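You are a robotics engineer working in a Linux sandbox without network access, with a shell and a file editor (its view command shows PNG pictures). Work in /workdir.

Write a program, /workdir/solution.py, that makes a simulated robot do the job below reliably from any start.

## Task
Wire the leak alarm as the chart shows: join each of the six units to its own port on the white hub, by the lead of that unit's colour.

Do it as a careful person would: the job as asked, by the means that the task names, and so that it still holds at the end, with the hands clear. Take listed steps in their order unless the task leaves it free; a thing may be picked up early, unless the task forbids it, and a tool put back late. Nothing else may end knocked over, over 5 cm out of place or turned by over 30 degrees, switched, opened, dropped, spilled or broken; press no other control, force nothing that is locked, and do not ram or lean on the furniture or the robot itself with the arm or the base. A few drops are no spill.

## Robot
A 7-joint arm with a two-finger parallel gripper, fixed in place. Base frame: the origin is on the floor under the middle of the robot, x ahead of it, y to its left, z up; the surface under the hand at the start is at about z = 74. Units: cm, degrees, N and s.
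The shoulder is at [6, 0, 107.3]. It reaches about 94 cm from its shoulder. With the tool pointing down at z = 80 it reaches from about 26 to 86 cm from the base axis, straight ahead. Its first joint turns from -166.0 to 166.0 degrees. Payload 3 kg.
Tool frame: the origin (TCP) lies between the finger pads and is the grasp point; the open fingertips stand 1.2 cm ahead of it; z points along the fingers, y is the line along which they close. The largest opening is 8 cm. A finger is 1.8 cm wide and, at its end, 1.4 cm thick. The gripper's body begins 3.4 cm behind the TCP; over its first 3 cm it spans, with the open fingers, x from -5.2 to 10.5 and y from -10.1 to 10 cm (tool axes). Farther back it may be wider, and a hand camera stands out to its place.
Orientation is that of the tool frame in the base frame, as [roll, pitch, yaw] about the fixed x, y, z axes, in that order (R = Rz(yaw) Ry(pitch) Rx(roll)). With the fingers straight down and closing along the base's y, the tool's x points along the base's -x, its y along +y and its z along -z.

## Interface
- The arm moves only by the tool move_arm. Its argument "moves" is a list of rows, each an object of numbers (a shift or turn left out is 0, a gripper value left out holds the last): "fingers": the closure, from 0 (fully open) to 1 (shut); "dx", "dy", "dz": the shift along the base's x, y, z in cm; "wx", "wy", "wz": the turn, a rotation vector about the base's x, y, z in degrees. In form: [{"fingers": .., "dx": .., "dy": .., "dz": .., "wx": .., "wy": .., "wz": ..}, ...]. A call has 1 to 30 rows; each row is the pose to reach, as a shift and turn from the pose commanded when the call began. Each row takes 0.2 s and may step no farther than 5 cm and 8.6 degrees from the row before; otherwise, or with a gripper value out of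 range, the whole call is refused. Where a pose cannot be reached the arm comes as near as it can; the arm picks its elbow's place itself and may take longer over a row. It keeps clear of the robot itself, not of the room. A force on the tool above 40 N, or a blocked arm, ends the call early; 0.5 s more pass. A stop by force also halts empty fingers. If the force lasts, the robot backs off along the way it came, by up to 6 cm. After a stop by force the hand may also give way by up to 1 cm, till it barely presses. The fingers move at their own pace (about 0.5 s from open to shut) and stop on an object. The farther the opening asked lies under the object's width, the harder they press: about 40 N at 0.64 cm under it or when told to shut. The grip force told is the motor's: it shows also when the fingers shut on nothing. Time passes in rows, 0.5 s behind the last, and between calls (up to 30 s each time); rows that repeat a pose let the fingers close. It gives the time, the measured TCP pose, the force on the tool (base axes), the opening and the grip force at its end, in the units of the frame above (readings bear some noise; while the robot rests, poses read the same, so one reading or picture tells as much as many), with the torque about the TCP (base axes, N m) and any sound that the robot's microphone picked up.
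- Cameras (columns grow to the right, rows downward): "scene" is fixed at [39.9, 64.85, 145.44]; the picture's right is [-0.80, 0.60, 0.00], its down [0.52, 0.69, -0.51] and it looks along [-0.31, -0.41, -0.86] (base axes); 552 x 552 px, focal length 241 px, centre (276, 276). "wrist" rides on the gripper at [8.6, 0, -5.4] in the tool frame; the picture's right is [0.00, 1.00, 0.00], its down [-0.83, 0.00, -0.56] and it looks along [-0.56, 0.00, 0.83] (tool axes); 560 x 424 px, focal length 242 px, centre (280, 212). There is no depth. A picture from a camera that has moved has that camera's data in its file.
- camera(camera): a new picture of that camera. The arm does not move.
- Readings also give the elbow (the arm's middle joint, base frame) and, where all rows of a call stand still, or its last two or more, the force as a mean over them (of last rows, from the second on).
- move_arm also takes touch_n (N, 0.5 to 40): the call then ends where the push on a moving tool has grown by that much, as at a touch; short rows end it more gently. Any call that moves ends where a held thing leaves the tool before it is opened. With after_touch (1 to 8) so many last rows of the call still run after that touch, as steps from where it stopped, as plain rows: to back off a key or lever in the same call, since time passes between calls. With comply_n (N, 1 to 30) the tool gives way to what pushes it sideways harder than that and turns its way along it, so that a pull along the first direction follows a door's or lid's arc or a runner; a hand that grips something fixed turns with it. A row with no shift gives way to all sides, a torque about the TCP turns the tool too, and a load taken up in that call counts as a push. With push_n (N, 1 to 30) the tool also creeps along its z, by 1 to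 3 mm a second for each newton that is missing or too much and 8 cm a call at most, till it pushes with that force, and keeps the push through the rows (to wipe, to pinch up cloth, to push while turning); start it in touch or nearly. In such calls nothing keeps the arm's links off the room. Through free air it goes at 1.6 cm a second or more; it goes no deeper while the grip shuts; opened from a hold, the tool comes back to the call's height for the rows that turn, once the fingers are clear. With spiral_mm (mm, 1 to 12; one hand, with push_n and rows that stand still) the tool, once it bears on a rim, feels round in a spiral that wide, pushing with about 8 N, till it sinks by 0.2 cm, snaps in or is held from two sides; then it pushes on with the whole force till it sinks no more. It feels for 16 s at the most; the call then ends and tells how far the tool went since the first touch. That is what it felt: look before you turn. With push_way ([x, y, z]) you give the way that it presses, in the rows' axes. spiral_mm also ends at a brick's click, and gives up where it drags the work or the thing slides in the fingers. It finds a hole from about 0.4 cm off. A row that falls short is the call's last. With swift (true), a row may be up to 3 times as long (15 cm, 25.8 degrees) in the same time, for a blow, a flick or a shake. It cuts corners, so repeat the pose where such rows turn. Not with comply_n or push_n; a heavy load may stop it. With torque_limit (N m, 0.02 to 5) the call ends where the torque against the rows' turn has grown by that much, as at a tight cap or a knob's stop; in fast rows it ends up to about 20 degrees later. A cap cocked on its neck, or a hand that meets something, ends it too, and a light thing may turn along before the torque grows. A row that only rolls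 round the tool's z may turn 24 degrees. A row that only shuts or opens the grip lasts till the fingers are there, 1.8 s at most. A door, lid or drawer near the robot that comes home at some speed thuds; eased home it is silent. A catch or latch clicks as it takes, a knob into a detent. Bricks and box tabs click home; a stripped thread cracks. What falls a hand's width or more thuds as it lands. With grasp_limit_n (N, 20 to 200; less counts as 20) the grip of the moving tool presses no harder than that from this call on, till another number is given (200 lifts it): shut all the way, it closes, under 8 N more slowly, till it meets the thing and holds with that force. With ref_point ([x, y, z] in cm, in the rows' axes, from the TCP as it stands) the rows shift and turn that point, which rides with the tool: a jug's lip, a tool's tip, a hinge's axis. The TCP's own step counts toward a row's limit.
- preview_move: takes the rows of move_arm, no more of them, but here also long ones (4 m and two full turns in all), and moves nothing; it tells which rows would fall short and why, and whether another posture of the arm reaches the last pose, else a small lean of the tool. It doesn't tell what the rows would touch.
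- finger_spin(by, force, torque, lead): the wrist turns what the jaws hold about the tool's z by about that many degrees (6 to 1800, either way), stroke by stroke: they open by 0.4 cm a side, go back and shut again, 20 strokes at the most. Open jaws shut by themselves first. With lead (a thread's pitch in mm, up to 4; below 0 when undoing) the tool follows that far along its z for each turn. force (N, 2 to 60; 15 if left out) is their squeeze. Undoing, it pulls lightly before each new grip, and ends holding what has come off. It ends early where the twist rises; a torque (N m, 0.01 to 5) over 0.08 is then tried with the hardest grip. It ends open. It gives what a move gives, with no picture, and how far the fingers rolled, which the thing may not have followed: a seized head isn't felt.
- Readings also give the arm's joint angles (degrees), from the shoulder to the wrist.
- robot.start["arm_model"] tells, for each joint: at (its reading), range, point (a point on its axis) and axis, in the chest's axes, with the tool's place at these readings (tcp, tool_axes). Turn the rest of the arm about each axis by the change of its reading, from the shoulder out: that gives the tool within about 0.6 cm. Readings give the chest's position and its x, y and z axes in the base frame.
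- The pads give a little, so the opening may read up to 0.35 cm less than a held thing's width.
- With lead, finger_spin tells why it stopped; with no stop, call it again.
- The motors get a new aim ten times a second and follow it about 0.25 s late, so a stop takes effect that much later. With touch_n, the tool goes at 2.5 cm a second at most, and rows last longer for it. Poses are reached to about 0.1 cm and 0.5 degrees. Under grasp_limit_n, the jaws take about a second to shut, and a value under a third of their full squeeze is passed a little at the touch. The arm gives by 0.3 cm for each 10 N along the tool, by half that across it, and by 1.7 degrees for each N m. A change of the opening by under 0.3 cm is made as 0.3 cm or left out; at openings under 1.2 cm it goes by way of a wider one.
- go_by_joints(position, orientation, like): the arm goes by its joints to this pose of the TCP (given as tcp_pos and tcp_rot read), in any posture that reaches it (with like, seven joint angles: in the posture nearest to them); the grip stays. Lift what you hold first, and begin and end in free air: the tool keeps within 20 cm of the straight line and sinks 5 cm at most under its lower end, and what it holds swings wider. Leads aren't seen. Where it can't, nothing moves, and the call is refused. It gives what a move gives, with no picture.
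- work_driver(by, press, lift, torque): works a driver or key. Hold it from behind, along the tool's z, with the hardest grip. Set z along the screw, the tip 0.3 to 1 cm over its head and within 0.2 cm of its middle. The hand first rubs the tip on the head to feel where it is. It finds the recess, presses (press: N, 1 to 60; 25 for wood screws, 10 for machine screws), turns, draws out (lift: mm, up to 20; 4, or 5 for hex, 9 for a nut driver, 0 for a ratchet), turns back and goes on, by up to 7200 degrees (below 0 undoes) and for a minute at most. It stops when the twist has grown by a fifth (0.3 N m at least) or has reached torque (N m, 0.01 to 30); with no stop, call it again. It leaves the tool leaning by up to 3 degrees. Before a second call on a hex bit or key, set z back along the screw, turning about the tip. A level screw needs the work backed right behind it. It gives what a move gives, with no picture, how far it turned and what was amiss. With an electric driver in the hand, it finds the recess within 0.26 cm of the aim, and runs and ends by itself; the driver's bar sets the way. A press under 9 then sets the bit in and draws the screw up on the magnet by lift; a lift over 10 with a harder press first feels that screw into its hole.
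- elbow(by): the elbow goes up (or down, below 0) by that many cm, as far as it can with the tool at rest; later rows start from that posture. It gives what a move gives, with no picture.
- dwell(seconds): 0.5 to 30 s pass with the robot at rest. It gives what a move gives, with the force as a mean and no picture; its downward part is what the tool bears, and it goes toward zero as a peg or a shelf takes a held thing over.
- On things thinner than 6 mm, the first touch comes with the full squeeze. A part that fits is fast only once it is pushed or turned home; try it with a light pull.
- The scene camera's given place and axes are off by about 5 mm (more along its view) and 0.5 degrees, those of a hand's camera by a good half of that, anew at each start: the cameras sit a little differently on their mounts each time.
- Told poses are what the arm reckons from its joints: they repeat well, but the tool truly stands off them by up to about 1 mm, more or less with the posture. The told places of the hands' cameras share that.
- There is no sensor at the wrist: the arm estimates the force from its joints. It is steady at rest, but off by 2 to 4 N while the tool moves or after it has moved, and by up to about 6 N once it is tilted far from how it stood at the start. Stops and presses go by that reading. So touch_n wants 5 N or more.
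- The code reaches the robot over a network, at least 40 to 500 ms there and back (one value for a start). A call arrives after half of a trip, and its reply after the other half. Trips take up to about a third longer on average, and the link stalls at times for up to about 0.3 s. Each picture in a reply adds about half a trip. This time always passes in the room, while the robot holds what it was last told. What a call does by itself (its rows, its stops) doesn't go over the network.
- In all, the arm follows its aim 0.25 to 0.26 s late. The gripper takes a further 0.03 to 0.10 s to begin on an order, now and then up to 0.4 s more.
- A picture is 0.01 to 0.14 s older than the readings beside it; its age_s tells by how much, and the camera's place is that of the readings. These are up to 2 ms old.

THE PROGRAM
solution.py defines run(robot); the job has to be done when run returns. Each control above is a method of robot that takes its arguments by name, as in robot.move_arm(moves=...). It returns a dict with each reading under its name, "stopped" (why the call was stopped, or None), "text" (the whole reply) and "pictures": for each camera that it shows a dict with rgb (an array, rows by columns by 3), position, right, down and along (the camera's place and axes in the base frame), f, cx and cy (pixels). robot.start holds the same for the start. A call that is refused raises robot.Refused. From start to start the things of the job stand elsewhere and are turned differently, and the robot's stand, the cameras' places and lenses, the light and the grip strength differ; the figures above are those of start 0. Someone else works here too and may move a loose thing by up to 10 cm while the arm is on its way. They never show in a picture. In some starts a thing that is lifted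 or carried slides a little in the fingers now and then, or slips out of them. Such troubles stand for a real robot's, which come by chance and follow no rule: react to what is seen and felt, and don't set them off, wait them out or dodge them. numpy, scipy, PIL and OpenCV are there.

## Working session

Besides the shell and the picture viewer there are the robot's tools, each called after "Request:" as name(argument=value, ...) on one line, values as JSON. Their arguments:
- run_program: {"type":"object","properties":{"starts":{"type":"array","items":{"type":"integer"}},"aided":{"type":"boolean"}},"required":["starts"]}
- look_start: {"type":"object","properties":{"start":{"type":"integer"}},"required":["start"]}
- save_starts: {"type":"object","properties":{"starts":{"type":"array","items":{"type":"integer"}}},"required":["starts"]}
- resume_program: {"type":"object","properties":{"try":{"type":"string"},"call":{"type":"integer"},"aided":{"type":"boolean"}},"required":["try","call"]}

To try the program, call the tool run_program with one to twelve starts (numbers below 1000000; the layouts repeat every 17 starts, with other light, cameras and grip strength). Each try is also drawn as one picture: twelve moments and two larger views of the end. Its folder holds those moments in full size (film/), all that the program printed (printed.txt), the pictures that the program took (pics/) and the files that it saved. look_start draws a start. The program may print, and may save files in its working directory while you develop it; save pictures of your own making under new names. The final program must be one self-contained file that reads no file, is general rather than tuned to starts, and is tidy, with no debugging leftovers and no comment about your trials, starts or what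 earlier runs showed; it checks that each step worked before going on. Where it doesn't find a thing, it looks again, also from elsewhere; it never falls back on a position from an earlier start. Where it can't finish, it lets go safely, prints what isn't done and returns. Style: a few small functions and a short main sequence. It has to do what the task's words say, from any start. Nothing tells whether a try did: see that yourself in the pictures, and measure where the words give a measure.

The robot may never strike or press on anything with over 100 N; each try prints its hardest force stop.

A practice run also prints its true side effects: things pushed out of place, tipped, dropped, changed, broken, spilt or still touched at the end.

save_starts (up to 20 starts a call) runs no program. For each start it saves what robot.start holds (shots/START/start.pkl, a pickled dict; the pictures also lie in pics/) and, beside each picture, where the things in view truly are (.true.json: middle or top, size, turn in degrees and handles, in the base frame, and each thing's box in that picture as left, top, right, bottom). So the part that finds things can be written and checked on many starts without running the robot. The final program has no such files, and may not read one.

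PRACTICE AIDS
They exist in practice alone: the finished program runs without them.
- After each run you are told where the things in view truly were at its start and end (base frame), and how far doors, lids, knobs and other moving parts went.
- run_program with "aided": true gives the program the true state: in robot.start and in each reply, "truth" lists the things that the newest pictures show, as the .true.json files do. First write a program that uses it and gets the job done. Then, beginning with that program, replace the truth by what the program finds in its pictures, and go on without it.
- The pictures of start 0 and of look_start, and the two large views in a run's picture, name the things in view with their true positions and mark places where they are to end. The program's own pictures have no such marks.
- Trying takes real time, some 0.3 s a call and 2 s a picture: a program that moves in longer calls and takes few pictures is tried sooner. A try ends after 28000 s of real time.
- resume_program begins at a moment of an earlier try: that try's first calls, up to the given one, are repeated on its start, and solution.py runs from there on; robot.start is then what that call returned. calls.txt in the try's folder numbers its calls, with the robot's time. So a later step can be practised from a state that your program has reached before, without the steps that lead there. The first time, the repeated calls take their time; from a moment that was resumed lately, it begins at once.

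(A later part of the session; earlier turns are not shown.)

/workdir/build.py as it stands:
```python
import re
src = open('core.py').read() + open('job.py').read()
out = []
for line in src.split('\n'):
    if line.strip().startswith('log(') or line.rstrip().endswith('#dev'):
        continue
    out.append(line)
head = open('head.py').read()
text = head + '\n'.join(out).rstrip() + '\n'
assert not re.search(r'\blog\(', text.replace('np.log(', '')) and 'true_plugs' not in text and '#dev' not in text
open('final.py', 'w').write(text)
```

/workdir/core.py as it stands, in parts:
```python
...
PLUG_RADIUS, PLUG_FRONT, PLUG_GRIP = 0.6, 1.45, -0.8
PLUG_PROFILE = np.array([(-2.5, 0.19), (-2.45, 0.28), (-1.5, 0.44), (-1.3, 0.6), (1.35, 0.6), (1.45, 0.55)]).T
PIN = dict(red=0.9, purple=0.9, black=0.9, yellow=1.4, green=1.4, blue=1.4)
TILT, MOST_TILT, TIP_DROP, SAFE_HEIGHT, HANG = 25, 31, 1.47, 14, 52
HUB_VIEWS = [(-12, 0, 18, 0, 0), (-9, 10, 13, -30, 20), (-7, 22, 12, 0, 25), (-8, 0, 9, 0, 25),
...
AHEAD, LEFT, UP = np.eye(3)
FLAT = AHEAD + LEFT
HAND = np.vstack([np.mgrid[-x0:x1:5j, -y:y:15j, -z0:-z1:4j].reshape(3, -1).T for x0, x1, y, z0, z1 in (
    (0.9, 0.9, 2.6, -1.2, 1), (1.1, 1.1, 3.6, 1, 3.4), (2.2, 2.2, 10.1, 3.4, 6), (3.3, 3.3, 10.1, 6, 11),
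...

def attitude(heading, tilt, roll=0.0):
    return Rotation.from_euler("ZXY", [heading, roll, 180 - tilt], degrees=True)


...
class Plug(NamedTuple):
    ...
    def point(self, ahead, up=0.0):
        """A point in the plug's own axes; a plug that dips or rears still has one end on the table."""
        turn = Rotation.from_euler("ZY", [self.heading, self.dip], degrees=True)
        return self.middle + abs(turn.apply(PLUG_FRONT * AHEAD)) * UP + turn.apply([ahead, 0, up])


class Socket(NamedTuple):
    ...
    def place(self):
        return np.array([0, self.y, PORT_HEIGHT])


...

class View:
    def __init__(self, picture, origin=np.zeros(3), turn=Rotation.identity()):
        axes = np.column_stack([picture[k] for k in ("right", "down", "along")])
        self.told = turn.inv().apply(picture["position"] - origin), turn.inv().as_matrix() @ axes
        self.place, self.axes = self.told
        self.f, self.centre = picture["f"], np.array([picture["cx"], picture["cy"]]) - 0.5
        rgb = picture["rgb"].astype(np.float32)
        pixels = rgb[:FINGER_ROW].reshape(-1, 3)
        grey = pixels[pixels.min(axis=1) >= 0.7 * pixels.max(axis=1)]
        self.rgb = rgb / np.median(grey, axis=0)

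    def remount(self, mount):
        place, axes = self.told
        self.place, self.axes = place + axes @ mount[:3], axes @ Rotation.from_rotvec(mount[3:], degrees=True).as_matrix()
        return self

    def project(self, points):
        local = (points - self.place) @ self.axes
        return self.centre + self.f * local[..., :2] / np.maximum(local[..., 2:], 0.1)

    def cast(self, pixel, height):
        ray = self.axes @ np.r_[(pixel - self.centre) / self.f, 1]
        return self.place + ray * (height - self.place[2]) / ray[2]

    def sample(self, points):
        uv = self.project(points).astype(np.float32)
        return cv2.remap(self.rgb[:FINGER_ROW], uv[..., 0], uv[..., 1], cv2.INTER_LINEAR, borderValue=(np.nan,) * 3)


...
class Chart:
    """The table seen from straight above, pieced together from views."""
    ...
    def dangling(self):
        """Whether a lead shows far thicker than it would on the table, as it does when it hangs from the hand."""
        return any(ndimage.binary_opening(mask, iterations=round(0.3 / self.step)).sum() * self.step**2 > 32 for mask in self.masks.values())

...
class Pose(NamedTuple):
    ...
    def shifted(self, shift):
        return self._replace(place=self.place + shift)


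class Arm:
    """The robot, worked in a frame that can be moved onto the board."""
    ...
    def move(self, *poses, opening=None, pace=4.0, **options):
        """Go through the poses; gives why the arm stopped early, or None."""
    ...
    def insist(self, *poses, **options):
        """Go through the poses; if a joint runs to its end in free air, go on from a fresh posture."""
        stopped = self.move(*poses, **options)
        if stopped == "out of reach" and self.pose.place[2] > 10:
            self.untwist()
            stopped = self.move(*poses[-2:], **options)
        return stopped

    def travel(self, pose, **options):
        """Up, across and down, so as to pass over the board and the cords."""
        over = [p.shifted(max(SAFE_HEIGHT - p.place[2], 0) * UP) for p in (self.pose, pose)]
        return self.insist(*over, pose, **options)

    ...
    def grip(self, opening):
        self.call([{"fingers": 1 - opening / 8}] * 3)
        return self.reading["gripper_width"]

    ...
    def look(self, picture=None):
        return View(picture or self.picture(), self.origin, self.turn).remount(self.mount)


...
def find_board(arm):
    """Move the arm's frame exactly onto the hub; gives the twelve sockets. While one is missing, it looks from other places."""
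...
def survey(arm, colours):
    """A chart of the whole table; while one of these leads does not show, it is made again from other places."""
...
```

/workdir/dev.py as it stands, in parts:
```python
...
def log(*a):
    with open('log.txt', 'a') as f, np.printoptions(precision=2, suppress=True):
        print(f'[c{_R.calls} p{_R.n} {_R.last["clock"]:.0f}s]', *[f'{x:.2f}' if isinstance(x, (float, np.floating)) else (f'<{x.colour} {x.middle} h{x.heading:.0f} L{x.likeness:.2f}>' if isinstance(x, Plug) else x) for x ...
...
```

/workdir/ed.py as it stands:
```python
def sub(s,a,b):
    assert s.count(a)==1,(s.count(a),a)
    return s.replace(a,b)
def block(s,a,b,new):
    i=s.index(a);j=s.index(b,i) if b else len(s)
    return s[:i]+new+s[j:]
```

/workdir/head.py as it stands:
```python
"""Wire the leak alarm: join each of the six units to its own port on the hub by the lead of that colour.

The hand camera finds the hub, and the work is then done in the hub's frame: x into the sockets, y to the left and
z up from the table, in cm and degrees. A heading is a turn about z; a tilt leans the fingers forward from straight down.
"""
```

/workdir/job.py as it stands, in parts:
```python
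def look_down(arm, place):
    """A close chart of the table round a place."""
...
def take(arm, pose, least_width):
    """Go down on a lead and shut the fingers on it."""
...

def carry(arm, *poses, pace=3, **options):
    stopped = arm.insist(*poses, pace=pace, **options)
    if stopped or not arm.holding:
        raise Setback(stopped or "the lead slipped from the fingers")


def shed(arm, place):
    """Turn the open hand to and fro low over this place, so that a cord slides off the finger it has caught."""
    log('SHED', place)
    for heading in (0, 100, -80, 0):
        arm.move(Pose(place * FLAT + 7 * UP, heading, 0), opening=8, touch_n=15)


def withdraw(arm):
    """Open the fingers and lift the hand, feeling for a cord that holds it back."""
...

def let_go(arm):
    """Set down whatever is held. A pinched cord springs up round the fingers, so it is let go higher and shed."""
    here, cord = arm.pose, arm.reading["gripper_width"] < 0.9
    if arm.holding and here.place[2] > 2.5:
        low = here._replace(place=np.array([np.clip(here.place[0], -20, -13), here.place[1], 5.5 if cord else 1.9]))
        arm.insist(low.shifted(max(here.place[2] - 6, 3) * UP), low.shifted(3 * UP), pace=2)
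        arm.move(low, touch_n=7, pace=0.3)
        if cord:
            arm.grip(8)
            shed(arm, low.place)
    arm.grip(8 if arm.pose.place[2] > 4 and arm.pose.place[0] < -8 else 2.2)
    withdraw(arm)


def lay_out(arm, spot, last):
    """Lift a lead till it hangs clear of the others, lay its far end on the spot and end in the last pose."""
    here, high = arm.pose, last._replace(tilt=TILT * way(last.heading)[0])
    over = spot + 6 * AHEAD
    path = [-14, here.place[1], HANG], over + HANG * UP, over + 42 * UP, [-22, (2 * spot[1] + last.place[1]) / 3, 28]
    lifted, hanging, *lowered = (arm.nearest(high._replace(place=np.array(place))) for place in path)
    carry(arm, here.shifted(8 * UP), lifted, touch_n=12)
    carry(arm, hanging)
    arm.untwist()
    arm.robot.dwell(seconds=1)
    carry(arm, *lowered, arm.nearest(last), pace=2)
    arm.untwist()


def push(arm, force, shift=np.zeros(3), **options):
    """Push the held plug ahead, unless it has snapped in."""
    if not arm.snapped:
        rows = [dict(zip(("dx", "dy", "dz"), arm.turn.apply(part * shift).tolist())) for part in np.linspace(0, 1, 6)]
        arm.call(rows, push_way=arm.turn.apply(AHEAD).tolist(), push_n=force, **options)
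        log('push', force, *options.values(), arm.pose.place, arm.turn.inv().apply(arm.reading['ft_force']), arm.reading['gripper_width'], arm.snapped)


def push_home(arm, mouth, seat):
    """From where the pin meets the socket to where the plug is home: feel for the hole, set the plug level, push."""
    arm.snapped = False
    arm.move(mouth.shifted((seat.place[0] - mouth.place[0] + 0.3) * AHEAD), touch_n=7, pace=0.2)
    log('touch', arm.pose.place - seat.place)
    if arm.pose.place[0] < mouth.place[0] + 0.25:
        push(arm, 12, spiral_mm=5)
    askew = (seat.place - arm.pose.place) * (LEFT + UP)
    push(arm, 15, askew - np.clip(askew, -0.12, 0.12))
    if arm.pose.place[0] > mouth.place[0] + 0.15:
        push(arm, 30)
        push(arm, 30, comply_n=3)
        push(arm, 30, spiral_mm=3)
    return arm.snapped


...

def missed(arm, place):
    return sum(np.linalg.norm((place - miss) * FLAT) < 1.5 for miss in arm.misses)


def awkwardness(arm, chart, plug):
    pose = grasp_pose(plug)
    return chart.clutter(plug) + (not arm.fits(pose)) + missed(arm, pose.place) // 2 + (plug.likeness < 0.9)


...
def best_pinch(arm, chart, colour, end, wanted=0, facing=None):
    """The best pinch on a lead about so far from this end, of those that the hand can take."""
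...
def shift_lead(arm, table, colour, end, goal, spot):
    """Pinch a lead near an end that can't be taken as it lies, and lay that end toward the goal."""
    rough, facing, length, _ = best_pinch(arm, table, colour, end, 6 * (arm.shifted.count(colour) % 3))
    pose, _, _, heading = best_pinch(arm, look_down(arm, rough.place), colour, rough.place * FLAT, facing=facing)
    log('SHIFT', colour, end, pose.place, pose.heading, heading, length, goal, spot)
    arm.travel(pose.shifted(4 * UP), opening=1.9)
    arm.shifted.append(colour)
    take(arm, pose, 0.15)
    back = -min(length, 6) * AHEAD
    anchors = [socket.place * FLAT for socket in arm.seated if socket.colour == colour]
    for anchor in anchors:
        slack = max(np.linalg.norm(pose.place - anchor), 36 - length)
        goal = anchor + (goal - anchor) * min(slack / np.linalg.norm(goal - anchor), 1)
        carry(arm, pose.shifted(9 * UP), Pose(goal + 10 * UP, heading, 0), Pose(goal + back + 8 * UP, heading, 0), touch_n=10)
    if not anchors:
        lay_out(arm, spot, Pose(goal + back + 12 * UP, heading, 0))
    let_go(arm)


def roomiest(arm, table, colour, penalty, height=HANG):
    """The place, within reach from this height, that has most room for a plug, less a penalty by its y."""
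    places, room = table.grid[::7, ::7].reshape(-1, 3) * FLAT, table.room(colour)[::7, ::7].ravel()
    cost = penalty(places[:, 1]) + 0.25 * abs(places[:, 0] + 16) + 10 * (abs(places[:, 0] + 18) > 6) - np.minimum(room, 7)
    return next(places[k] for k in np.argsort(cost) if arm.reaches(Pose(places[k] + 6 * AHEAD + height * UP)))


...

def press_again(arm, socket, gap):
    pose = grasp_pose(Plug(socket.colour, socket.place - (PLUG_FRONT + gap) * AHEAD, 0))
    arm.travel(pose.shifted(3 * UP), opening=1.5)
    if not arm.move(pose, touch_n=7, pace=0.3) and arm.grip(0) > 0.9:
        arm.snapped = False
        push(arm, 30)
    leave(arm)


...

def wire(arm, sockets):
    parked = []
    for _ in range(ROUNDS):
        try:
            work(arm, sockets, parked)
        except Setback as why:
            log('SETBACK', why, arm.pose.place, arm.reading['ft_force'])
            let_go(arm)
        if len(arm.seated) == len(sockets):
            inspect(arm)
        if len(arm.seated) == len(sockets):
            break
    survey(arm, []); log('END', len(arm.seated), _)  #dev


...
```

```bash
cd /workdir && cat > p11.py <<'EOF'
from ed import *
s=open('job.py').read()
s=block(s,"def let_go(arm):","def lay_out(",'''def let_go(arm, cord_height=8):
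    """Set down whatever is held. A pinched cord is let go while it still hangs, or it would spring up over a finger."""
    here = arm.pose
    if arm.holding and here.place[2] > 2.5:
        height = cord_height if arm.reading["gripper_width"] < 0.9 else 1.9
        low = here._replace(place=np.array([np.clip(here.place[0], -20, -13), here.place[1], height]))
        arm.insist(low.shifted(max(here.place[2] - height - 4, 3) * UP), low.shifted(3 * UP), pace=2)
        arm.move(low, touch_n=7, pace=0.3)
    arm.grip(8 if arm.pose.place[2] > 4 and arm.pose.place[0] < -8 else 2.2)
    withdraw(arm)


''')
s=sub(s,'''        lay_out(arm, spot, Pose(goal + back + 12 * UP, heading, 0))
    let_go(arm)
''','''        lay_out(arm, spot, Pose(goal + back + 12 * UP, heading, 0))
    let_go(arm, np.clip(length + 2, 5.5, 12))
''')
s=sub(s,'''    if arm.pose.place[0] < mouth.place[0] + 0.25:
        push(arm, 12, spiral_mm=5)
''','''    for search in ({}, {"spiral_mm": 5}):
        if arm.pose.place[0] < mouth.place[0] + 0.25:
            push(arm, 11, **search)
''')
open('job.py','w').write(s)
EOF
python p11.py; cat > exp_rel.py <<'EOF'


def run(robot):
    arm = Arm(robot)
    sockets = find_board(arm)
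    trials = [(L, h) for _ in range(2) for L, h in ((8, 8), (14, 9), (20, 9), (8, 11), (14, 12), (20, 12), (14, 15), (20, 15))]
    colours = itertools.cycle(['yellow', 'green', 'blue', 'red', 'purple'])
    table = survey(arm, [])
    for L, h in trials:
        try:
            for _ in range(5):
                colour = next(colours)
                plugs = table.plugs(colour)
                if plugs: break
            rough, facing, length, _ = best_pinch(arm, table, colour, plugs[0].point(PLUG_FRONT), L)
            pose, _, _, heading = best_pinch(arm, look_down(arm, rough.place), colour, rough.place * FLAT, facing=facing)
            arm.travel(pose.shifted(4 * UP), opening=1.9)
            take(arm, pose, 0.15)
            w = arm.reading['gripper_width']
            spot = roomiest(arm, table, colour, lambda y: 0.05 * abs(y))
            goal = roomiest(arm, table, colour, lambda y: 0.8 * abs(abs(y - spot[1]) - 11), 2)
            lay_out(arm, spot, Pose(goal - 6 * AHEAD + max(12, h) * UP, heading, 0))
            let_go(arm, h)
            arm.travel(Pose(np.array([-16, np.clip(arm.pose.place[1], -35, 35), 30]), 0, -12))
            hung = Chart([arm.look()], -16 * AHEAD, 19, 60, 0.15).dangling()
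            log('TRIAL', colour, 'len', length, 'h', h, 'w', w, 'HUNG' if hung else 'free')
            if hung:
                shed(arm, arm.pose.place[1] * LEFT - 16 * AHEAD); withdraw(arm)
        except Setback as why:
            log('SETBACK', why); let_go(arm)
        table = survey(arm, [])
        if table.dangling():
            log('STILL'); shed(arm, -16 * AHEAD); withdraw(arm); table = survey(arm, [])
EOF
cat core.py job.py exp_rel.py dev.py > solution.py && python -c "import solution"
```

```text
(no output)
```

Request:
run_program(starts=[59,62,73], aided=true)

```text
start 59: the program ran to its end; ended at 1365 s after 464 calls; force stops 0; side effects: none; picture: runs/030_start59/film.png
truly, at the start (base frame, cm): blue lead middle [24.9, 43.2, 74.2]; blue plug middle [32.2, 54.3, 74.6], turned -43.0 degrees; blue plug middle [35.4, 51.3, 74.6], turned -43.0 degrees; green lead middle [3.9, 70.7, 74.2]; green plug middle [16.0, 75.9, 74.6], turned -76.0 degrees; green plug middle [17.1, 71.7, 74.6], turned -76.0 degrees; yellow lead middle [62.4, 15.7, 74.2]; yellow plug middle [61.6, 28.9, 74.6], turned -6.0 degrees; yellow plug middle [66.0, 28.4, 74.6], turned -6.0 degrees; red lead middle [34.8, 33.6, 74.2]; red plug middle [40.2, 45.4, 74.6], turned -34.0 degrees; red plug middle [43.9, 42.9, 74.6], turned -34.0 degrees; purple lead middle [15.1, 49.3, 74.2]; purple plug middle [23.4, 59.4, 74.6], turned -49.0 degrees; purple plug middle [26.2, 56.0, 74.6], turned -49.0 degrees; black lead middle [44.0, 22.5, 74.2]
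truly, at the end (base frame, cm): blue lead middle [18.6, 40.7, 74.3]; blue plug middle [24.8, 48.7, 74.6], turned 146.0 degrees; blue plug middle [32.9, 41.9, 74.6], turned 89.0 degrees; green lead middle [49.4, 8.8, 74.2]; green plug middle [55.5, 22.6, 74.6], turned -29.0 degrees; green plug middle [60.3, 14.1, 74.7], turned -38.0 degrees; yellow lead middle [33.5, 46.5, 74.9]; yellow plug middle [27.7, 46.2, 74.6], turned -25.0 degrees; yellow plug middle [31.8, 61.0, 74.6], turned 179.0 degrees; red lead middle [-5.6, 78.6, 74.5]; purple lead middle [1.7, 71.9, 74.8]; black lead middle [44.0, 22.5, 74.2]; black plug middle [44.3, 35.5, 74.6], turned -11.0 degrees; black plug middle [48.6, 34.7, 74.6], turned -11.0 degrees

start 62: the program ran to its end; ended at 1314 s after 456 calls; force stops 0; side effects: none; picture: runs/030_start62/film.png
truly, at the start (base frame, cm): blue lead middle [32.7, 37.2, 74.2]; blue plug middle [38.7, 49.0, 74.6], turned -37.0 degrees; blue plug middle [42.3, 46.4, 74.6], turned -37.0 degrees; green lead middle [11.6, 55.8, 74.2]; yellow lead middle [57.4, 9.1, 74.4]; yellow plug middle [69.0, 15.9, 74.6], turned -65.0 degrees; yellow plug middle [69.9, 12.3, 74.6], turned -66.0 degrees; red lead middle [46.2, 22.5, 74.2]; red plug middle [52.2, 34.1, 74.6], turned -37.0 degrees; red plug middle [55.7, 31.4, 74.6], turned -37.0 degrees; purple lead middle [23.6, 43.4, 74.2]; purple plug middle [32.7, 52.8, 74.6], turned -34.0 degrees; black lead middle [59.5, 13.8, 74.2]; black plug middle [62.0, 26.7, 74.6], turned -22.0 degrees; black plug middle [66.1, 25.0, 74.6], turned -22.0 degrees
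truly, at the end (base frame, cm): blue lead middle [79.6, -0.5, 74.6]; blue plug middle [73.9, 0.5, 74.6], turned -34.0 degrees; blue plug middle [79.5, 13.8, 74.6], turned 172.0 degrees; green lead middle [2.7, 53.6, 74.1]; yellow lead middle [35.1, 45.9, 74.4]; yellow plug middle [50.4, 46.2, 74.7], turned 101.0 degrees; red lead middle [54.0, 17.9, 74.5]; red plug middle [53.3, 28.9, 74.6], turned -157.0 degrees; red plug middle [49.2, 31.1, 74.7], turned -171.0 degrees; purple lead middle [21.1, 60.6, 75.0]; black lead middle [59.5, 13.8, 74.2]; black plug middle [62.0, 26.7, 74.6], turned -22.0 degrees; black plug middle [66.1, 25.0, 74.6], turned -22.0 degrees

start 73: the program ran to its end; ended at 1247 s after 479 calls; force stops 0; side effects: none; picture: runs/030_start73/film.png
truly, at the start (base frame, cm): blue lead middle [40.9, 27.8, 74.2]; blue plug middle [50.7, 36.6, 74.6], turned -57.0 degrees; blue plug middle [53.1, 32.9, 74.6], turned -57.0 degrees; green lead middle [28.4, 35.1, 74.2]; green plug middle [28.0, 48.3, 74.6], turned -9.0 degrees; green plug middle [32.4, 47.8, 74.6], turned -8.0 degrees; yellow lead middle [64.1, -8.1, 74.2]; yellow plug middle [64.9, 5.2, 74.6], turned -13.0 degrees; yellow plug middle [69.2, 4.2, 74.6], turned -13.0 degrees; red lead middle [48.4, 14.3, 74.2]; red plug middle [53.3, 26.4, 74.6], turned -32.0 degrees; red plug middle [57.0, 24.1, 74.6], turned -32.0 degrees; purple lead middle [28.1, 26.3, 74.3]; purple plug middle [32.0, 38.1, 74.6], turned -27.0 degrees; purple plug middle [36.2, 37.2, 74.6], turned -29.0 degrees; black lead middle [59.1, 10.4, 74.2]
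truly, at the end (base frame, cm): blue lead middle [36.6, 19.7, 74.3]; blue plug middle [35.7, 33.5, 74.7], turned -168.0 degrees; blue plug middle [43.9, 25.5, 74.8], turned 111.0 degrees; green lead middle [5.2, 45.8, 74.3]; green plug middle [18.3, 50.0, 74.6], turned -79.0 degrees; green plug middle [10.0, 56.7, 74.7], turned -20.0 degrees; yellow lead middle [60.7, 22.3, 77.4]; yellow plug middle [42.7, 22.1, 74.8], turned 89.0 degrees; yellow plug middle [62.6, 28.5, 75.1], turned -50.0 degrees; red lead middle [32.8, 17.4, 74.3]; red plug middle [38.6, 28.0, 74.7], turned -53.0 degrees; red plug middle [46.9, 22.3, 74.6], turned -63.0 degrees; purple lead middle [27.3, 39.2, 75.5]; purple plug middle [21.0, 46.1, 74.6], turned -63.0 degrees; purple plug middle [39.8, 45.2, 74.6], turned 129.0 degrees; black lead middle [59.1, 10.4, 74.2]
```

```bash
cd /workdir && cat core.py job.py dev.py > solution.py; python - <<'EOF'
import re,glob,collections
res=collections.defaultdict(list)
for f in sorted(glob.glob('runs/030_*/log.txt')):
    th=[];took=False
    for l in open(f):
        if 'take' in l: th=[]
        if 'thud' in l: th.append(l.split()[4])
        if 'SETBACK' in l or 'STILL' in l: print(f[5:16],l.strip()[:90])
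        m=re.search(r'TRIAL (\w+) len (\d+) h (\d+) w (\S+) (\w+)',l)
        if m: res[int(m[3])].append(f"L{m[2]}{'P' if float(m[4])>.9 else ''}:{'H' if m[5]=='HUNG' else '-'}{'T('+','.join(th)+')' if th else ''}")
for h in sorted(res): print(h,sorted(res[h],key=lambda s:int(re.match(r'L(\d+)',s)[1])))
EOF
```

```text
030_start59 [c61 p17 154s] SETBACK the fingers did not close on the lead
030_start62 [c202 p42 560s] SETBACK the fingers did not close on the lead
030_start62 [c277 p56 789s] SETBACK the lead slipped from the fingers
8 ['L1P:-', 'L2P:-', 'L2P:-', 'L3P:-', 'L5:-T(let_go)', 'L8:-']
9 ['L12:-', 'L16P:-', 'L20P:-', 'L20P:-', 'L20P:-', 'L20P:-', 'L20P:-', 'L20:-T(let_go)', 'L20P:-', 'L20P:-']
11 ['L1P:-', 'L1P:-', 'L2P:-', 'L2P:-', 'L2P:-', 'L2P:-']
12 ['L15:-', 'L20P:-', 'L20P:-', 'L20P:-', 'L20:-', 'L20P:-', 'L20P:-', 'L20P:-', 'L20:-', 'L20P:-', 'L20P:-', 'L20P:-']
15 ['L12P:-', 'L13:-', 'L16:-', 'L20P:-', 'L20P:-', 'L20P:-', 'L20P:-', 'L20P:-', 'L20P:-', 'L20P:-', 'L20P:-']
```

```bash
cd /workdir && python - <<'EOF'
from ed import *
s=open('exp_rel.py').read()
s=sub(s,"trials = [(L, h) for _ in range(2) for L, h in ((8, 8), (14, 9), (20, 9), (8, 11), (14, 12), (20, 12), (14, 15), (20, 15))]",
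"trials = [(L, h) for _ in range(2) for L, h in ((8, 7), (14, 8), (19, 8), (8, 9), (14, 10), (19, 10), (8, 11), (14, 12), (19, 12))]")
s=sub(s,"def run(robot):",'''_pinches = Chart.pinches
def _cord_only(self, colour, end):
    thick = ndimage.distance_transform_edt(~ndimage.binary_opening(self.shares[colour] > 0.6, iterations=round(0.35 / self.step))) * self.step
    cell = lambda p: tuple(np.round((p - self.grid[0, 0])[:2] / self.step).astype(int))
    return [(s - 0.1 * abs(l - WANT[0]) * (self.step > 0.1), p, h, l) for s, p, h, l in _pinches(self, colour, end) if thick[cell(p)] > 2.5 or not (thick == 0).any()]
Chart.pinches = _cord_only
WANT = [0]


def run(robot):''')
s=sub(s,"        try:\n            for _","        try:\n            WANT[0] = L\n            for _")
open('exp_rel.py','w').write(s)
EOF
cat core.py job.py exp_rel.py dev.py > solution.py && python -c "import solution"
```

```text
(no output)
```

Request:
run_program(starts=[59,73,72], aided=true)

```text
start 59: the program ran to its end; ended at 1553 s after 519 calls; force stops 0; side effects: none; picture: runs/031_start59/film.png
truly, at the start (base frame, cm): blue lead middle [24.9, 43.2, 74.2]; blue plug middle [32.2, 54.3, 74.6], turned -43.0 degrees; blue plug middle [35.4, 51.3, 74.6], turned -43.0 degrees; green lead middle [3.9, 70.7, 74.2]; green plug middle [16.0, 75.9, 74.6], turned -76.0 degrees; green plug middle [17.1, 71.7, 74.6], turned -76.0 degrees; yellow lead middle [62.4, 15.7, 74.2]; yellow plug middle [61.6, 28.9, 74.6], turned -6.0 degrees; yellow plug middle [66.0, 28.4, 74.6], turned -6.0 degrees; red lead middle [34.8, 33.6, 74.2]; red plug middle [40.2, 45.4, 74.6], turned -34.0 degrees; red plug middle [43.9, 42.9, 74.6], turned -34.0 degrees; purple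 lead middle [15.1, 49.3, 74.2]; purple plug middle [23.4, 59.4, 74.6], turned -49.0 degrees; purple plug middle [26.2, 56.0, 74.6], turned -49.0 degrees; black lead middle [44.0, 22.5, 74.2]
truly, at the end (base frame, cm): blue lead middle [4.6, 66.8, 74.5]; green lead middle [56.2, 27.6, 75.1]; green plug middle [61.6, 17.8, 74.6], turned 34.0 degrees; green plug middle [64.2, 15.6, 74.6], turned 34.0 degrees; yellow lead middle [39.6, 32.8, 76.7]; yellow plug middle [34.4, 33.4, 74.6], turned -61.0 degrees; yellow plug middle [33.6, 39.9, 74.6], turned 100.0 degrees; red lead middle [21.7, 45.8, 74.5]; red plug middle [28.7, 51.2, 74.6], turned 54.0 degrees; red plug middle [32.7, 47.9, 74.7], turned 120.0 degrees; purple lead middle [57.5, 7.5, 74.8]; purple plug middle [71.6, 10.9, 74.6], turned 63.0 degrees; purple plug middle [59.3, 13.1, 74.8], turned 63.0 degrees; black lead middle [44.0, 22.5, 74.2]; black plug middle [44.3, 35.4, 74.6], turned -11.0 degrees; black plug middle [48.6, 34.7, 74.6], turned -11.0 degrees

start 73: the program ran to its end; ended at 1478 s after 566 calls; force stops 0; side effects: none; picture: runs/031_start73/film.png
truly, at the start (base frame, cm): blue lead middle [40.9, 27.8, 74.2]; blue plug middle [50.7, 36.6, 74.6], turned -57.0 degrees; blue plug middle [53.1, 32.9, 74.6], turned -57.0 degrees; green lead middle [28.4, 35.1, 74.2]; green plug middle [28.0, 48.3, 74.6], turned -9.0 degrees; green plug middle [32.4, 47.8, 74.6], turned -8.0 degrees; yellow lead middle [64.1, -8.1, 74.2]; yellow plug middle [64.9, 5.2, 74.6], turned -13.0 degrees; yellow plug middle [69.2, 4.2, 74.6], turned -13.0 degrees; red lead middle [48.4, 14.3, 74.2]; red plug middle [53.3, 26.4, 74.6], turned -32.0 degrees; red plug middle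 [57.0, 24.1, 74.6], turned -32.0 degrees; purple lead middle [28.1, 26.3, 74.3]; purple plug middle [32.0, 38.1, 74.6], turned -27.0 degrees; purple plug middle [36.2, 37.2, 74.6], turned -29.0 degrees; black lead middle [59.1, 10.4, 74.2]
truly, at the end (base frame, cm): blue lead middle [34.8, 47.9, 75.6]; blue plug middle [30.2, 36.6, 74.6], turned -60.0 degrees; blue plug middle [31.9, 40.6, 74.6], turned 50.0 degrees; green lead middle [39.9, 20.0, 75.3]; green plug middle [42.0, 27.0, 74.6], turned -117.0 degrees; green plug middle [47.7, 21.5, 74.9], turned 71.0 degrees; yellow lead middle [68.0, -6.3, 74.8]; yellow plug middle [69.0, 5.3, 74.6], turned -100.0 degrees; yellow plug middle [74.4, -2.6, 74.6], turned 54.0 degrees; red lead middle [51.8, 12.7, 74.5]; red plug middle [48.1, 25.2, 74.6], turned -38.0 degrees; red plug middle [48.6, 14.5, 74.6], turned 115.0 degrees; purple lead middle [7.9, 57.1, 74.7]; purple plug middle [12.9, 53.3, 74.6], turned -172.0 degrees; purple plug middle [21.6, 53.0, 74.6], turned -104.0 degrees; black lead middle [59.0, 10.5, 74.2]

start 72: the program ran to its end; ended at 1441 s after 532 calls; force stops 1, the hardest at 54 N; side effects: none; picture: runs/031_start72/film.png
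truly, at the start (base frame, cm): blue lead middle [24.4, 44.6, 74.6]; blue plug middle [34.8, 52.7, 74.6], turned -64.0 degrees; blue plug middle [36.7, 48.7, 74.6], turned -64.0 degrees; green lead middle [7.3, 49.8, 74.1]; green plug middle [15.0, 60.5, 74.6], turned -45.0 degrees; green plug middle [18.1, 57.4, 74.6], turned -45.0 degrees; yellow lead middle [48.2, 9.5, 74.1]; yellow plug middle [57.8, 18.6, 74.6], turned -56.0 degrees; yellow plug middle [60.2, 15.0, 74.6], turned -56.0 degrees; red lead middle [39.0, 35.4, 74.2]; red plug middle [51.1, 40.3, 74.6], turned -77.0 degrees; red plug middle [52.0, 36.0, 74.6], turned -77.0 degrees; purple lead middle [19.3, 37.4, 74.1]; purple plug middle [25.7, 48.8, 74.6], turned -39.0 degrees; purple plug middle [29.1, 46.0, 74.6], turned -39.0 degrees; black lead middle [51.2, 21.6, 74.2]
truly, at the end (base frame, cm): blue lead middle [4.0, 63.7, 75.2]; blue plug middle [13.4, 65.5, 74.6], turned -91.0 degrees; blue plug middle [8.8, 72.3, 74.6], turned -86.0 degrees; green lead middle [24.8, 41.7, 77.2]; green plug middle [26.9, 55.3, 74.6], turned 1.0 degrees; green plug middle [31.2, 44.2, 74.7], turned 86.0 degrees; yellow lead middle [14.2, 62.4, 76.2]; yellow plug middle [22.6, 61.7, 74.6], turned -124.0 degrees; yellow plug middle [11.0, 62.1, 74.7], turned -171.0 degrees; red lead middle [47.4, 21.6, 74.4]; red plug middle [40.9, 34.0, 74.6], turned 1.0 degrees; red plug middle [44.4, 27.5, 74.6], turned 107.0 degrees; purple lead middle [30.6, 43.6, 75.4]; purple plug middle [40.0, 49.3, 74.8], turned 167.0 degrees; black lead middle [51.0, 21.7, 74.2]; black plug middle [58.7, 32.2, 74.6], turned -46.0 degrees
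```

```bash
cd /workdir && cat core.py job.py dev.py > solution.py; cat > st3.py <<'EOF'
import re,glob,collections,sys
res=collections.defaultdict(list)
for f in sorted(glob.glob(f'runs/{sys.argv[1]}_*/log.txt')):
    th=[];took=False
    for l in open(f):
        if 'take' in l: th=[]
        if 'thud' in l: th.append(l.split()[4])
        if 'SETBACK' in l or 'STILL' in l: print(f[5:16],l.strip()[:90])
        m=re.search(r'TRIAL (\w+) len (\d+) h (\d+) w (\S+) (\w+)',l)
        if m: res[int(m[3])].append(f"L{m[2]}{'P' if float(m[4])>.9 else ''}:{'H' if m[5]=='HUNG' else '-'}{'T('+','.join(th)+')' if th else ''}")
for h in sorted(res): print(h,sorted(res[h],key=lambda s:int(re.match(r'L(\d+)',s)[1])))
EOF
python st3.py 031
```

```text
031_start59 [c147 p31 432s] STILL
031_start59 [c223 p45 676s] SETBACK the fingers did not close on the lead
031_start59 [c361 p69 1095s] SETBACK the fingers did not close on the lead
031_start59 [c462 p88 1401s] SETBACK the fingers did not close on the lead
031_start59 [c480 p92 1447s] SETBACK the fingers did not close on the lead
031_start72 [c259 p52 672s] SETBACK stopped in row 1: the force on the tool changed by as much as was 
031_start72 [c334 p65 889s] STILL
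031_start72 [c447 p84 1220s] SETBACK the fingers did not close on the lead
031_start72 [c521 p98 1416s] SETBACK the fingers did not close on the lead
031_start73 [c115 p28 263s] STILL
7 ['L7:-', 'L8:-', 'L8:H', 'L9:-', 'L9:H', 'L10:-']
8 ['L12:-', 'L14:H', 'L14:-T(insist)', 'L15:-', 'L19:-', 'L19:-', 'L19:-T(insist)', 'L20:H', 'L20:H', 'L20:-', 'L20:-']
9 ['L5:-', 'L7:-', 'L8:-', 'L10:-', 'L11:-', 'L20:-']
10 ['L13:-', 'L13:-', 'L14:-', 'L14:-', 'L17:-', 'L18:-', 'L19:-', 'L19:-', 'L20:-', 'L20:-', 'L20:-']
11 ['L7:-', 'L10:-', 'L18:-', 'L20:-']
12 ['L12:-', 'L13:-', 'L14:-', 'L14:-', 'L14:-', 'L19:-', 'L20:-', 'L20:H', 'L20:-']
```

```bash
cd /workdir; grep -nE "stopped" runs/031_start72/log.txt | cut -c1-220; grep -E "^\[c(24[5-9]|25[0-9]|26[0-9]) " runs/031_start72/log.txt | cut -c1-200; cmp <(cat core.py job.py dev.py) solution.py && echo restored
```

```text
56:[c259 p52 672s] SETBACK stopped in row 1: the force on the tool changed by as much as was asked; the commanded pose now lies on the row's line, as far along as the tool got
57:[c260 p52 674s]   . let_go stopped in row 1: the force on the tool passed its limit at 54 N (the readings are from after the stop); the c
[c245 p48 648s] TRIAL blue len 13 h 12 w 0.22 free
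[c253 p51 662s] untwist [ 49.   6. -19. 141.  -1.  42. -15.] [ 23.   6.   7. 141.  -5.  42. -12.] 0
[c258 p52 671s] take 0.06 0.26 31.00
[c259 p52 672s] SETBACK stopped in row 1: the force on the tool changed by as much as was asked; the commanded pose now lies on the row's line, as far along as the tool got
[c260 p52 674s]   . let_go stopped in row 1: the force on the tool passed its limit at 54 N (the readings are from after the stop); the c
[c264 p52 691s] untwist [ 24.   1.   8. 128.   0.  51.   2.] [ 24.   1.   8. 128.   0.  51.   2.] 0
restored
```

```bash
cd /workdir && cat > p12.py <<'EOF'
from ed import *
s=open('job.py').read()
s=sub(s,"def let_go(arm, cord_height=8):","def let_go(arm, cord_height=CORD_RELEASE):")
s=sub(s,'''        arm.move(low, touch_n=7, pace=0.3)
    arm.grip(8 if''','''        arm.move(low, touch_n=7, pace=0.3)
    else:
        arm.move(here.shifted(0.3 * UP))
    arm.grip(8 if''')
s=sub(s,"let_go(arm, np.clip(length + 2, 5.5, 12))","let_go(arm, np.clip(length + 4, 5.5, CORD_RELEASE))")
s=sub(s,"Pose(goal + back + 8 * UP, heading, 0), touch_n=10)","Pose(goal + back + 10 * UP, heading, 0), touch_n=10)")
s=sub(s,'''    survey(arm, []); log('END', len(arm.seated), _)  #dev''','''    survey(arm, []); log('END', len(arm.seated), _)  #dev''')
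s=sub(s,'''        except Setback as why:
            log('SETBACK', why, arm.pose.place, arm.reading['ft_force'])''','''        except Setback:
            log('SETBACK', __import__('sys').exc_info()[1], arm.pose.place, arm.reading['ft_force'])''')
s=sub(s,'''def wire(arm, sockets):
''','''def wire(arm, sockets):
    """Work plug by plug, each time from a new survey, till all are seen to be home."""
''')
s=sub(s,'''def carry(arm, *poses, pace=3, **options):
''','''def carry(arm, *poses, pace=3, **options):
    """Move a held lead and check that it is still there."""
''')
s=sub(s,'''def awkwardness(arm, chart, plug):
''','''def awkwardness(arm, chart, plug):
    """About 0 for a plug that can be taken as it lies."""
''')
s=sub(s,'''def missed(arm, place):
''','''def missed(arm, place):
    """How often a grip has failed at this place."""
''')
s=sub(s,'''def press_again(arm, socket, gap):
''','''def press_again(arm, socket, gap):
    """Take hold of a plug that stands out of its socket and push it home."""
''')
open('job.py','w').write(s)
s=open('core.py').read()
s=sub(s,"TILT, MOST_TILT, TIP_DROP, SAFE_HEIGHT, HANG = 25, 31, 1.47, 14, 52","TILT, MOST_TILT, TIP_DROP, SAFE_HEIGHT, HANG, CORD_RELEASE = 25, 31, 1.47, 14, 52, 10.5")
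s=sub(s,'''def attitude(heading, tilt, roll=0.0):
    return Rotation.from_euler("ZXY", [heading, roll, 180 - tilt], degrees=True)''','''def attitude(heading, tilt):
    return Rotation.from_euler("ZY", [heading, 180 - tilt], degrees=True)''')
s=sub(s,"PLUG_PROFILE = np.array(","# A plug's radius along its length, from the cord to its front face.\nPLUG_PROFILE = np.array(")
s=sub(s,"HAND = np.vstack(","# Points that fill the fingers, the gripper's body, the camera and the wrist, in tool axes.\nHAND = np.vstack(")
s=sub(s,'''class View:
''','''class View:
    """A picture from the hand camera, white-balanced on the table and placed in a frame."""

''')
open('core.py','w').write(s)
EOF
python p12.py && python build.py && python -c "import final" && wc -l final.py && awk '{ if (length($0)>140) print NR": "length($0) }' final.py; grep -n "attitude(" final.py | cut -c1-150; python - <<'EOF'
import ast,builtins,symtable
src=open('/workdir/final.py').read()
t=ast.parse(src)
names={n.id for n in ast.walk(t) if isinstance(n,ast.Name) and isinstance(n.ctx,ast.Load)}|{n.attr for n in ast.walk(t) if isinstance(n,ast.Attribute)}
top=symtable.symtable(src,'f','exec')
defined={s.get_name() for s in top.get_symbols() if s.is_assigned() or s.is_imported()}
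print('unused top',defined-names)
def walk(tab):
    for s in tab.get_symbols():
        if s.is_global() and s.is_referenced() and s.get_name() not in defined and not hasattr(builtins,s.get_name()): print('UNDEFINED',tab.get_name(),s.get_name())
        if tab.get_type()=='function' and s.is_local() and not s.is_referenced() and s.get_name() not in ('_','.0'): print('unused?',tab.get_name(),s.get_name())
    for c in tab.get_children(): walk(c)
walk(top)
print('unused methods',{n.name for n in ast.walk(t) if isinstance(n,ast.FunctionDef)}-names)
EOF
sed -n '/^def look_down/,$p' final.py | sed -n '/^def let_go/,/^def missed/p'
```

```text
876 final.py
254: 141
51:def attitude(heading, tilt):
381:        axis = attitude(pose.heading, pose.tilt).apply(UP)
392:        x, y, z = (pose.place + attitude(pose.heading, pose.tilt).apply(HAND)).T
425:                twist = self.turn.apply((attitude(*point[3:]) * self.rotation.inv()).as_rotvec(degrees=True))
566:    return (attitude(0, TILT) * arm.rotation.inv()).apply(points - arm.pose.place) * (AHEAD + UP)
unused top {'run'}
unused? lattice step
unused? fit_hub port
unused? spot_units radius
unused? spot_units hole
unused? spot_units rim
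unused? spot_units near
unused? others colour
unused? pinches line
unused? refine cells
unused? refine share
unused? misfit x
unused? gap radius
unused? outline view
unused? outline corner
unused? outline rim
unused? nearest inward
unused? lay_out high
unused? push shift
unused? missed place
unused? roomiest arm
unused? roomiest height
unused? blocked self
unused? blocked colour
unused? landing unit
unused? landing port
unused? landing loose
unused methods {'run', '__init__'}
def let_go(arm, cord_height=CORD_RELEASE):
    """Set down whatever is held. A pinched cord is let go while it still hangs, or it would spring up over a finger."""
    here = arm.pose
    if arm.holding and here.place[2] > 2.5:
        height = cord_height if arm.reading["gripper_width"] < 0.9 else 1.9
        low = here._replace(place=np.array([np.clip(here.place[0], -20, -13), here.place[1], height]))
        arm.insist(low.shifted(max(here.place[2] - height - 4, 3) * UP), low.shifted(3 * UP), pace=2)
        arm.move(low, touch_n=7, pace=0.3)
    else:
        arm.move(here.shifted(0.3 * UP))
    arm.grip(8 if arm.pose.place[2] > 4 and arm.pose.place[0] < -8 else 2.2)
    withdraw(arm)


def lay_out(arm, spot, last):
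    """Lift a lead till it hangs clear of the others, lay its far end on the spot and end in the last pose."""
    here, high = arm.pose, last._replace(tilt=TILT * way(last.heading)[0])
    over = spot + 6 * AHEAD
    path = [-14, here.place[1], HANG], over + HANG * UP, over + 42 * UP, [-22, (2 * spot[1] + last.place[1]) / 3, 28]
    lifted, hanging, *lowered = (arm.nearest(high._replace(place=np.array(place))) for place in path)
    carry(arm, here.shifted(8 * UP), lifted, touch_n=12)
    carry(arm, hanging)
    arm.untwist()
    arm.robot.dwell(seconds=1)
    carry(arm, *lowered, arm.nearest(last), pace=2)
    arm.untwist()


def push(arm, force, shift=np.zeros(3), **options):
    """Push the held plug ahead, unless it has snapped in."""
    if not arm.snapped:
        rows = [dict(zip(("dx", "dy", "dz"), arm.turn.apply(part * shift).tolist())) for part in np.linspace(0, 1, 6)]
        arm.call(rows, push_way=arm.turn.apply(AHEAD).tolist(), push_n=force, **options)


def push_home(arm, mouth, seat):
    """From where the pin meets the socket to where the plug is home: feel for the hole, set the plug level, push."""
    arm.snapped = False
    arm.move(mouth.shifted((seat.place[0] - mouth.place[0] + 0.3) * AHEAD), touch_n=7, pace=0.2)
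    for search in ({}, {"spiral_mm": 5}):
        if arm.pose.place[0] < mouth.place[0] + 0.25:
            push(arm, 11, **search)
    askew = (seat.place - arm.pose.place) * (LEFT + UP)
    push(arm, 15, askew - np.clip(askew, -0.12, 0.12))
    if arm.pose.place[0] > mouth.place[0] + 0.15:
        push(arm, 30)
        push(arm, 30, comply_n=3)
        push(arm, 30, spiral_mm=3)
    return arm.snapped


def leave(arm):
    """Ease the push and take the hand off the seated plug."""
    force = -arm.turn.inv().apply(arm.reading["ft_force"])[0]
    arm.move(arm.pose.shifted(-0.015 * max(force, 0) * AHEAD))
    arm.grip(1.5)
    withdraw(arm)


def insert(arm, held, socket):
    """Bring the held plug to its socket and push it home; gives whether it snapped in."""
    seat, mouth = Pose(socket.place - held[0] - (PLUG_FRONT - PLUG_GRIP) * AHEAD), Pose(socket.place - held[1])
    carry(arm, seat.shifted(-7 * AHEAD + 3 * UP), mouth.shifted(-AHEAD), pace=2)
    if arm.reading["gripper_width"] < 0.9:
        raise Setback("the plug slid out of the fingers")
    if push_home(arm, mouth, seat):
        leave(arm)
        arm.seated.append(socket)
    else:
        arm.move(seat.shifted(-3 * AHEAD), pace=0.5)
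    return arm.snapped


def missed(arm, place):
```

```bash
cd /workdir && python - <<'EOF'
from ed import *
s=open('core.py').read()
s=sub(s,'''        return any(ndimage.binary_opening(mask, iterations=round(0.3 / self.step)).sum() * self.step**2 > 32 for mask in self.masks.values())''',
'''        thick = (ndimage.binary_opening(mask, iterations=round(0.3 / self.step)) for mask in self.masks.values())
        return any(part.sum() * self.step**2 > 32 for part in thick)''')
open('core.py','w').write(s)
EOF
python build.py && cp final.py solution.py && cp core.py core_v11.py && cp job.py job_v11.py && cp final.py final_v11.py && python -c "import solution" && head -32 solution.py && tail -42 solution.py
```

```text
"""Wire the leak alarm: join each of the six units to its own port on the hub by the lead of that colour.

The hand camera finds the hub, and the work is then done in the hub's frame: x into the sockets, y to the left and
z up from the table, in cm and degrees. A heading is a turn about z; a tilt leans the fingers forward from straight down.
"""
import contextlib
import itertools
from typing import NamedTuple

import cv2
import numpy as np
from scipy import ndimage
from scipy.optimize import least_squares
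from scipy.spatial.transform import Rotation

# Hue, saturation, and chroma beside a table of brightness 1.
TINTS = dict(red=(0, 0.81, 0.83), yellow=(50, 0.78, 0.98), green=(130, 0.56, 0.5), blue=(217, 0.77, 0.78), purple=(270, 0.57, 0.53))
TABLE, TABLE_EDGE, PORT_HEIGHT, PORT_PITCH, RING_RADIUS = 74.0, -33.0, 4.85, 2.8, 1.05
PLUG_RADIUS, PLUG_FRONT, PLUG_GRIP = 0.6, 1.45, -0.8
# A plug's radius along its length, from the cord to its front face.
PLUG_PROFILE = np.array([(-2.5, 0.19), (-2.45, 0.28), (-1.5, 0.44), (-1.3, 0.6), (1.35, 0.6), (1.45, 0.55)]).T
PIN = dict(red=0.9, purple=0.9, black=0.9, yellow=1.4, green=1.4, blue=1.4)
TILT, MOST_TILT, TIP_DROP, SAFE_HEIGHT, HANG, CORD_RELEASE = 25, 31, 1.47, 14, 52, 10.5
HUB_VIEWS = [(-12, 0, 18, 0, 0), (-9, 10, 13, -30, 20), (-7, 22, 12, 0, 25), (-8, 0, 9, 0, 25),
             (-7, -22, 12, 0, 25), (-9, -10, 13, 30, 20), (-5, 0, 15, 0, 0)]
FINGER_ROW, WRIST_MIDDLE, WRIST_RANGE, ROUNDS = 272, 45, 155, 60
AHEAD, LEFT, UP = np.eye(3)
FLAT = AHEAD + LEFT
# Points that fill the fingers, the gripper's body, the camera and the wrist, in tool axes.
HAND = np.vstack([np.mgrid[-x0:x1:5j, -y:y:15j, -z0:-z1:4j].reshape(3, -1).T for x0, x1, y, z0, z1 in (
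    (0.9, 0.9, 2.6, -1.2, 1), (1.1, 1.1, 3.6, 1, 3.4), (2.2, 2.2, 10.1, 3.4, 6), (3.3, 3.3, 10.1, 6, 11),
    (5.2, 0, 4, 4.5, 11), (0, 10.5, 2.6, 4.2, 11), (6, 6, 6, 11, 28))])
    leave(arm)


def inspect(arm):
    """Look at every seated plug from above; press home those that stand out and strike off those that are gone."""
    for y in (22.5, 0, -22.5):
        arm.travel(Pose(np.array([-2, y, 18]), 0, -5))
        row = Chart([arm.look()], y * LEFT - 3 * AHEAD, 4, 10, 0.05, PORT_HEIGHT)
        for socket in [s for s in arm.seated if abs(s.y - y) < 9]:
            gap = row.gap(socket)
            if gap is None:
                arm.seated.remove(socket)
            elif gap > 0.35:
                press_again(arm, socket, gap)


def wire(arm, sockets):
    """Work plug by plug, each time from a new survey, till all are seen to be home."""
    parked = []
    for _ in range(ROUNDS):
        try:
            work(arm, sockets, parked)
        except Setback:
            let_go(arm)
        if len(arm.seated) == len(sockets):
            inspect(arm)
        if len(arm.seated) == len(sockets):
            break


def run(robot):
    arm = Arm(robot)
    try:
        sockets = find_board(arm)
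    except Setback as why:
        print("Nothing is wired:", why)
        return
    wire(arm, sockets)
    arm.travel(Pose(np.array([-16, 0, 30]), 0, 0))
    for socket in sockets:
        if socket not in arm.seated:
            print(f"Not done: the {socket.colour} lead is not in its {socket.name}.")
```

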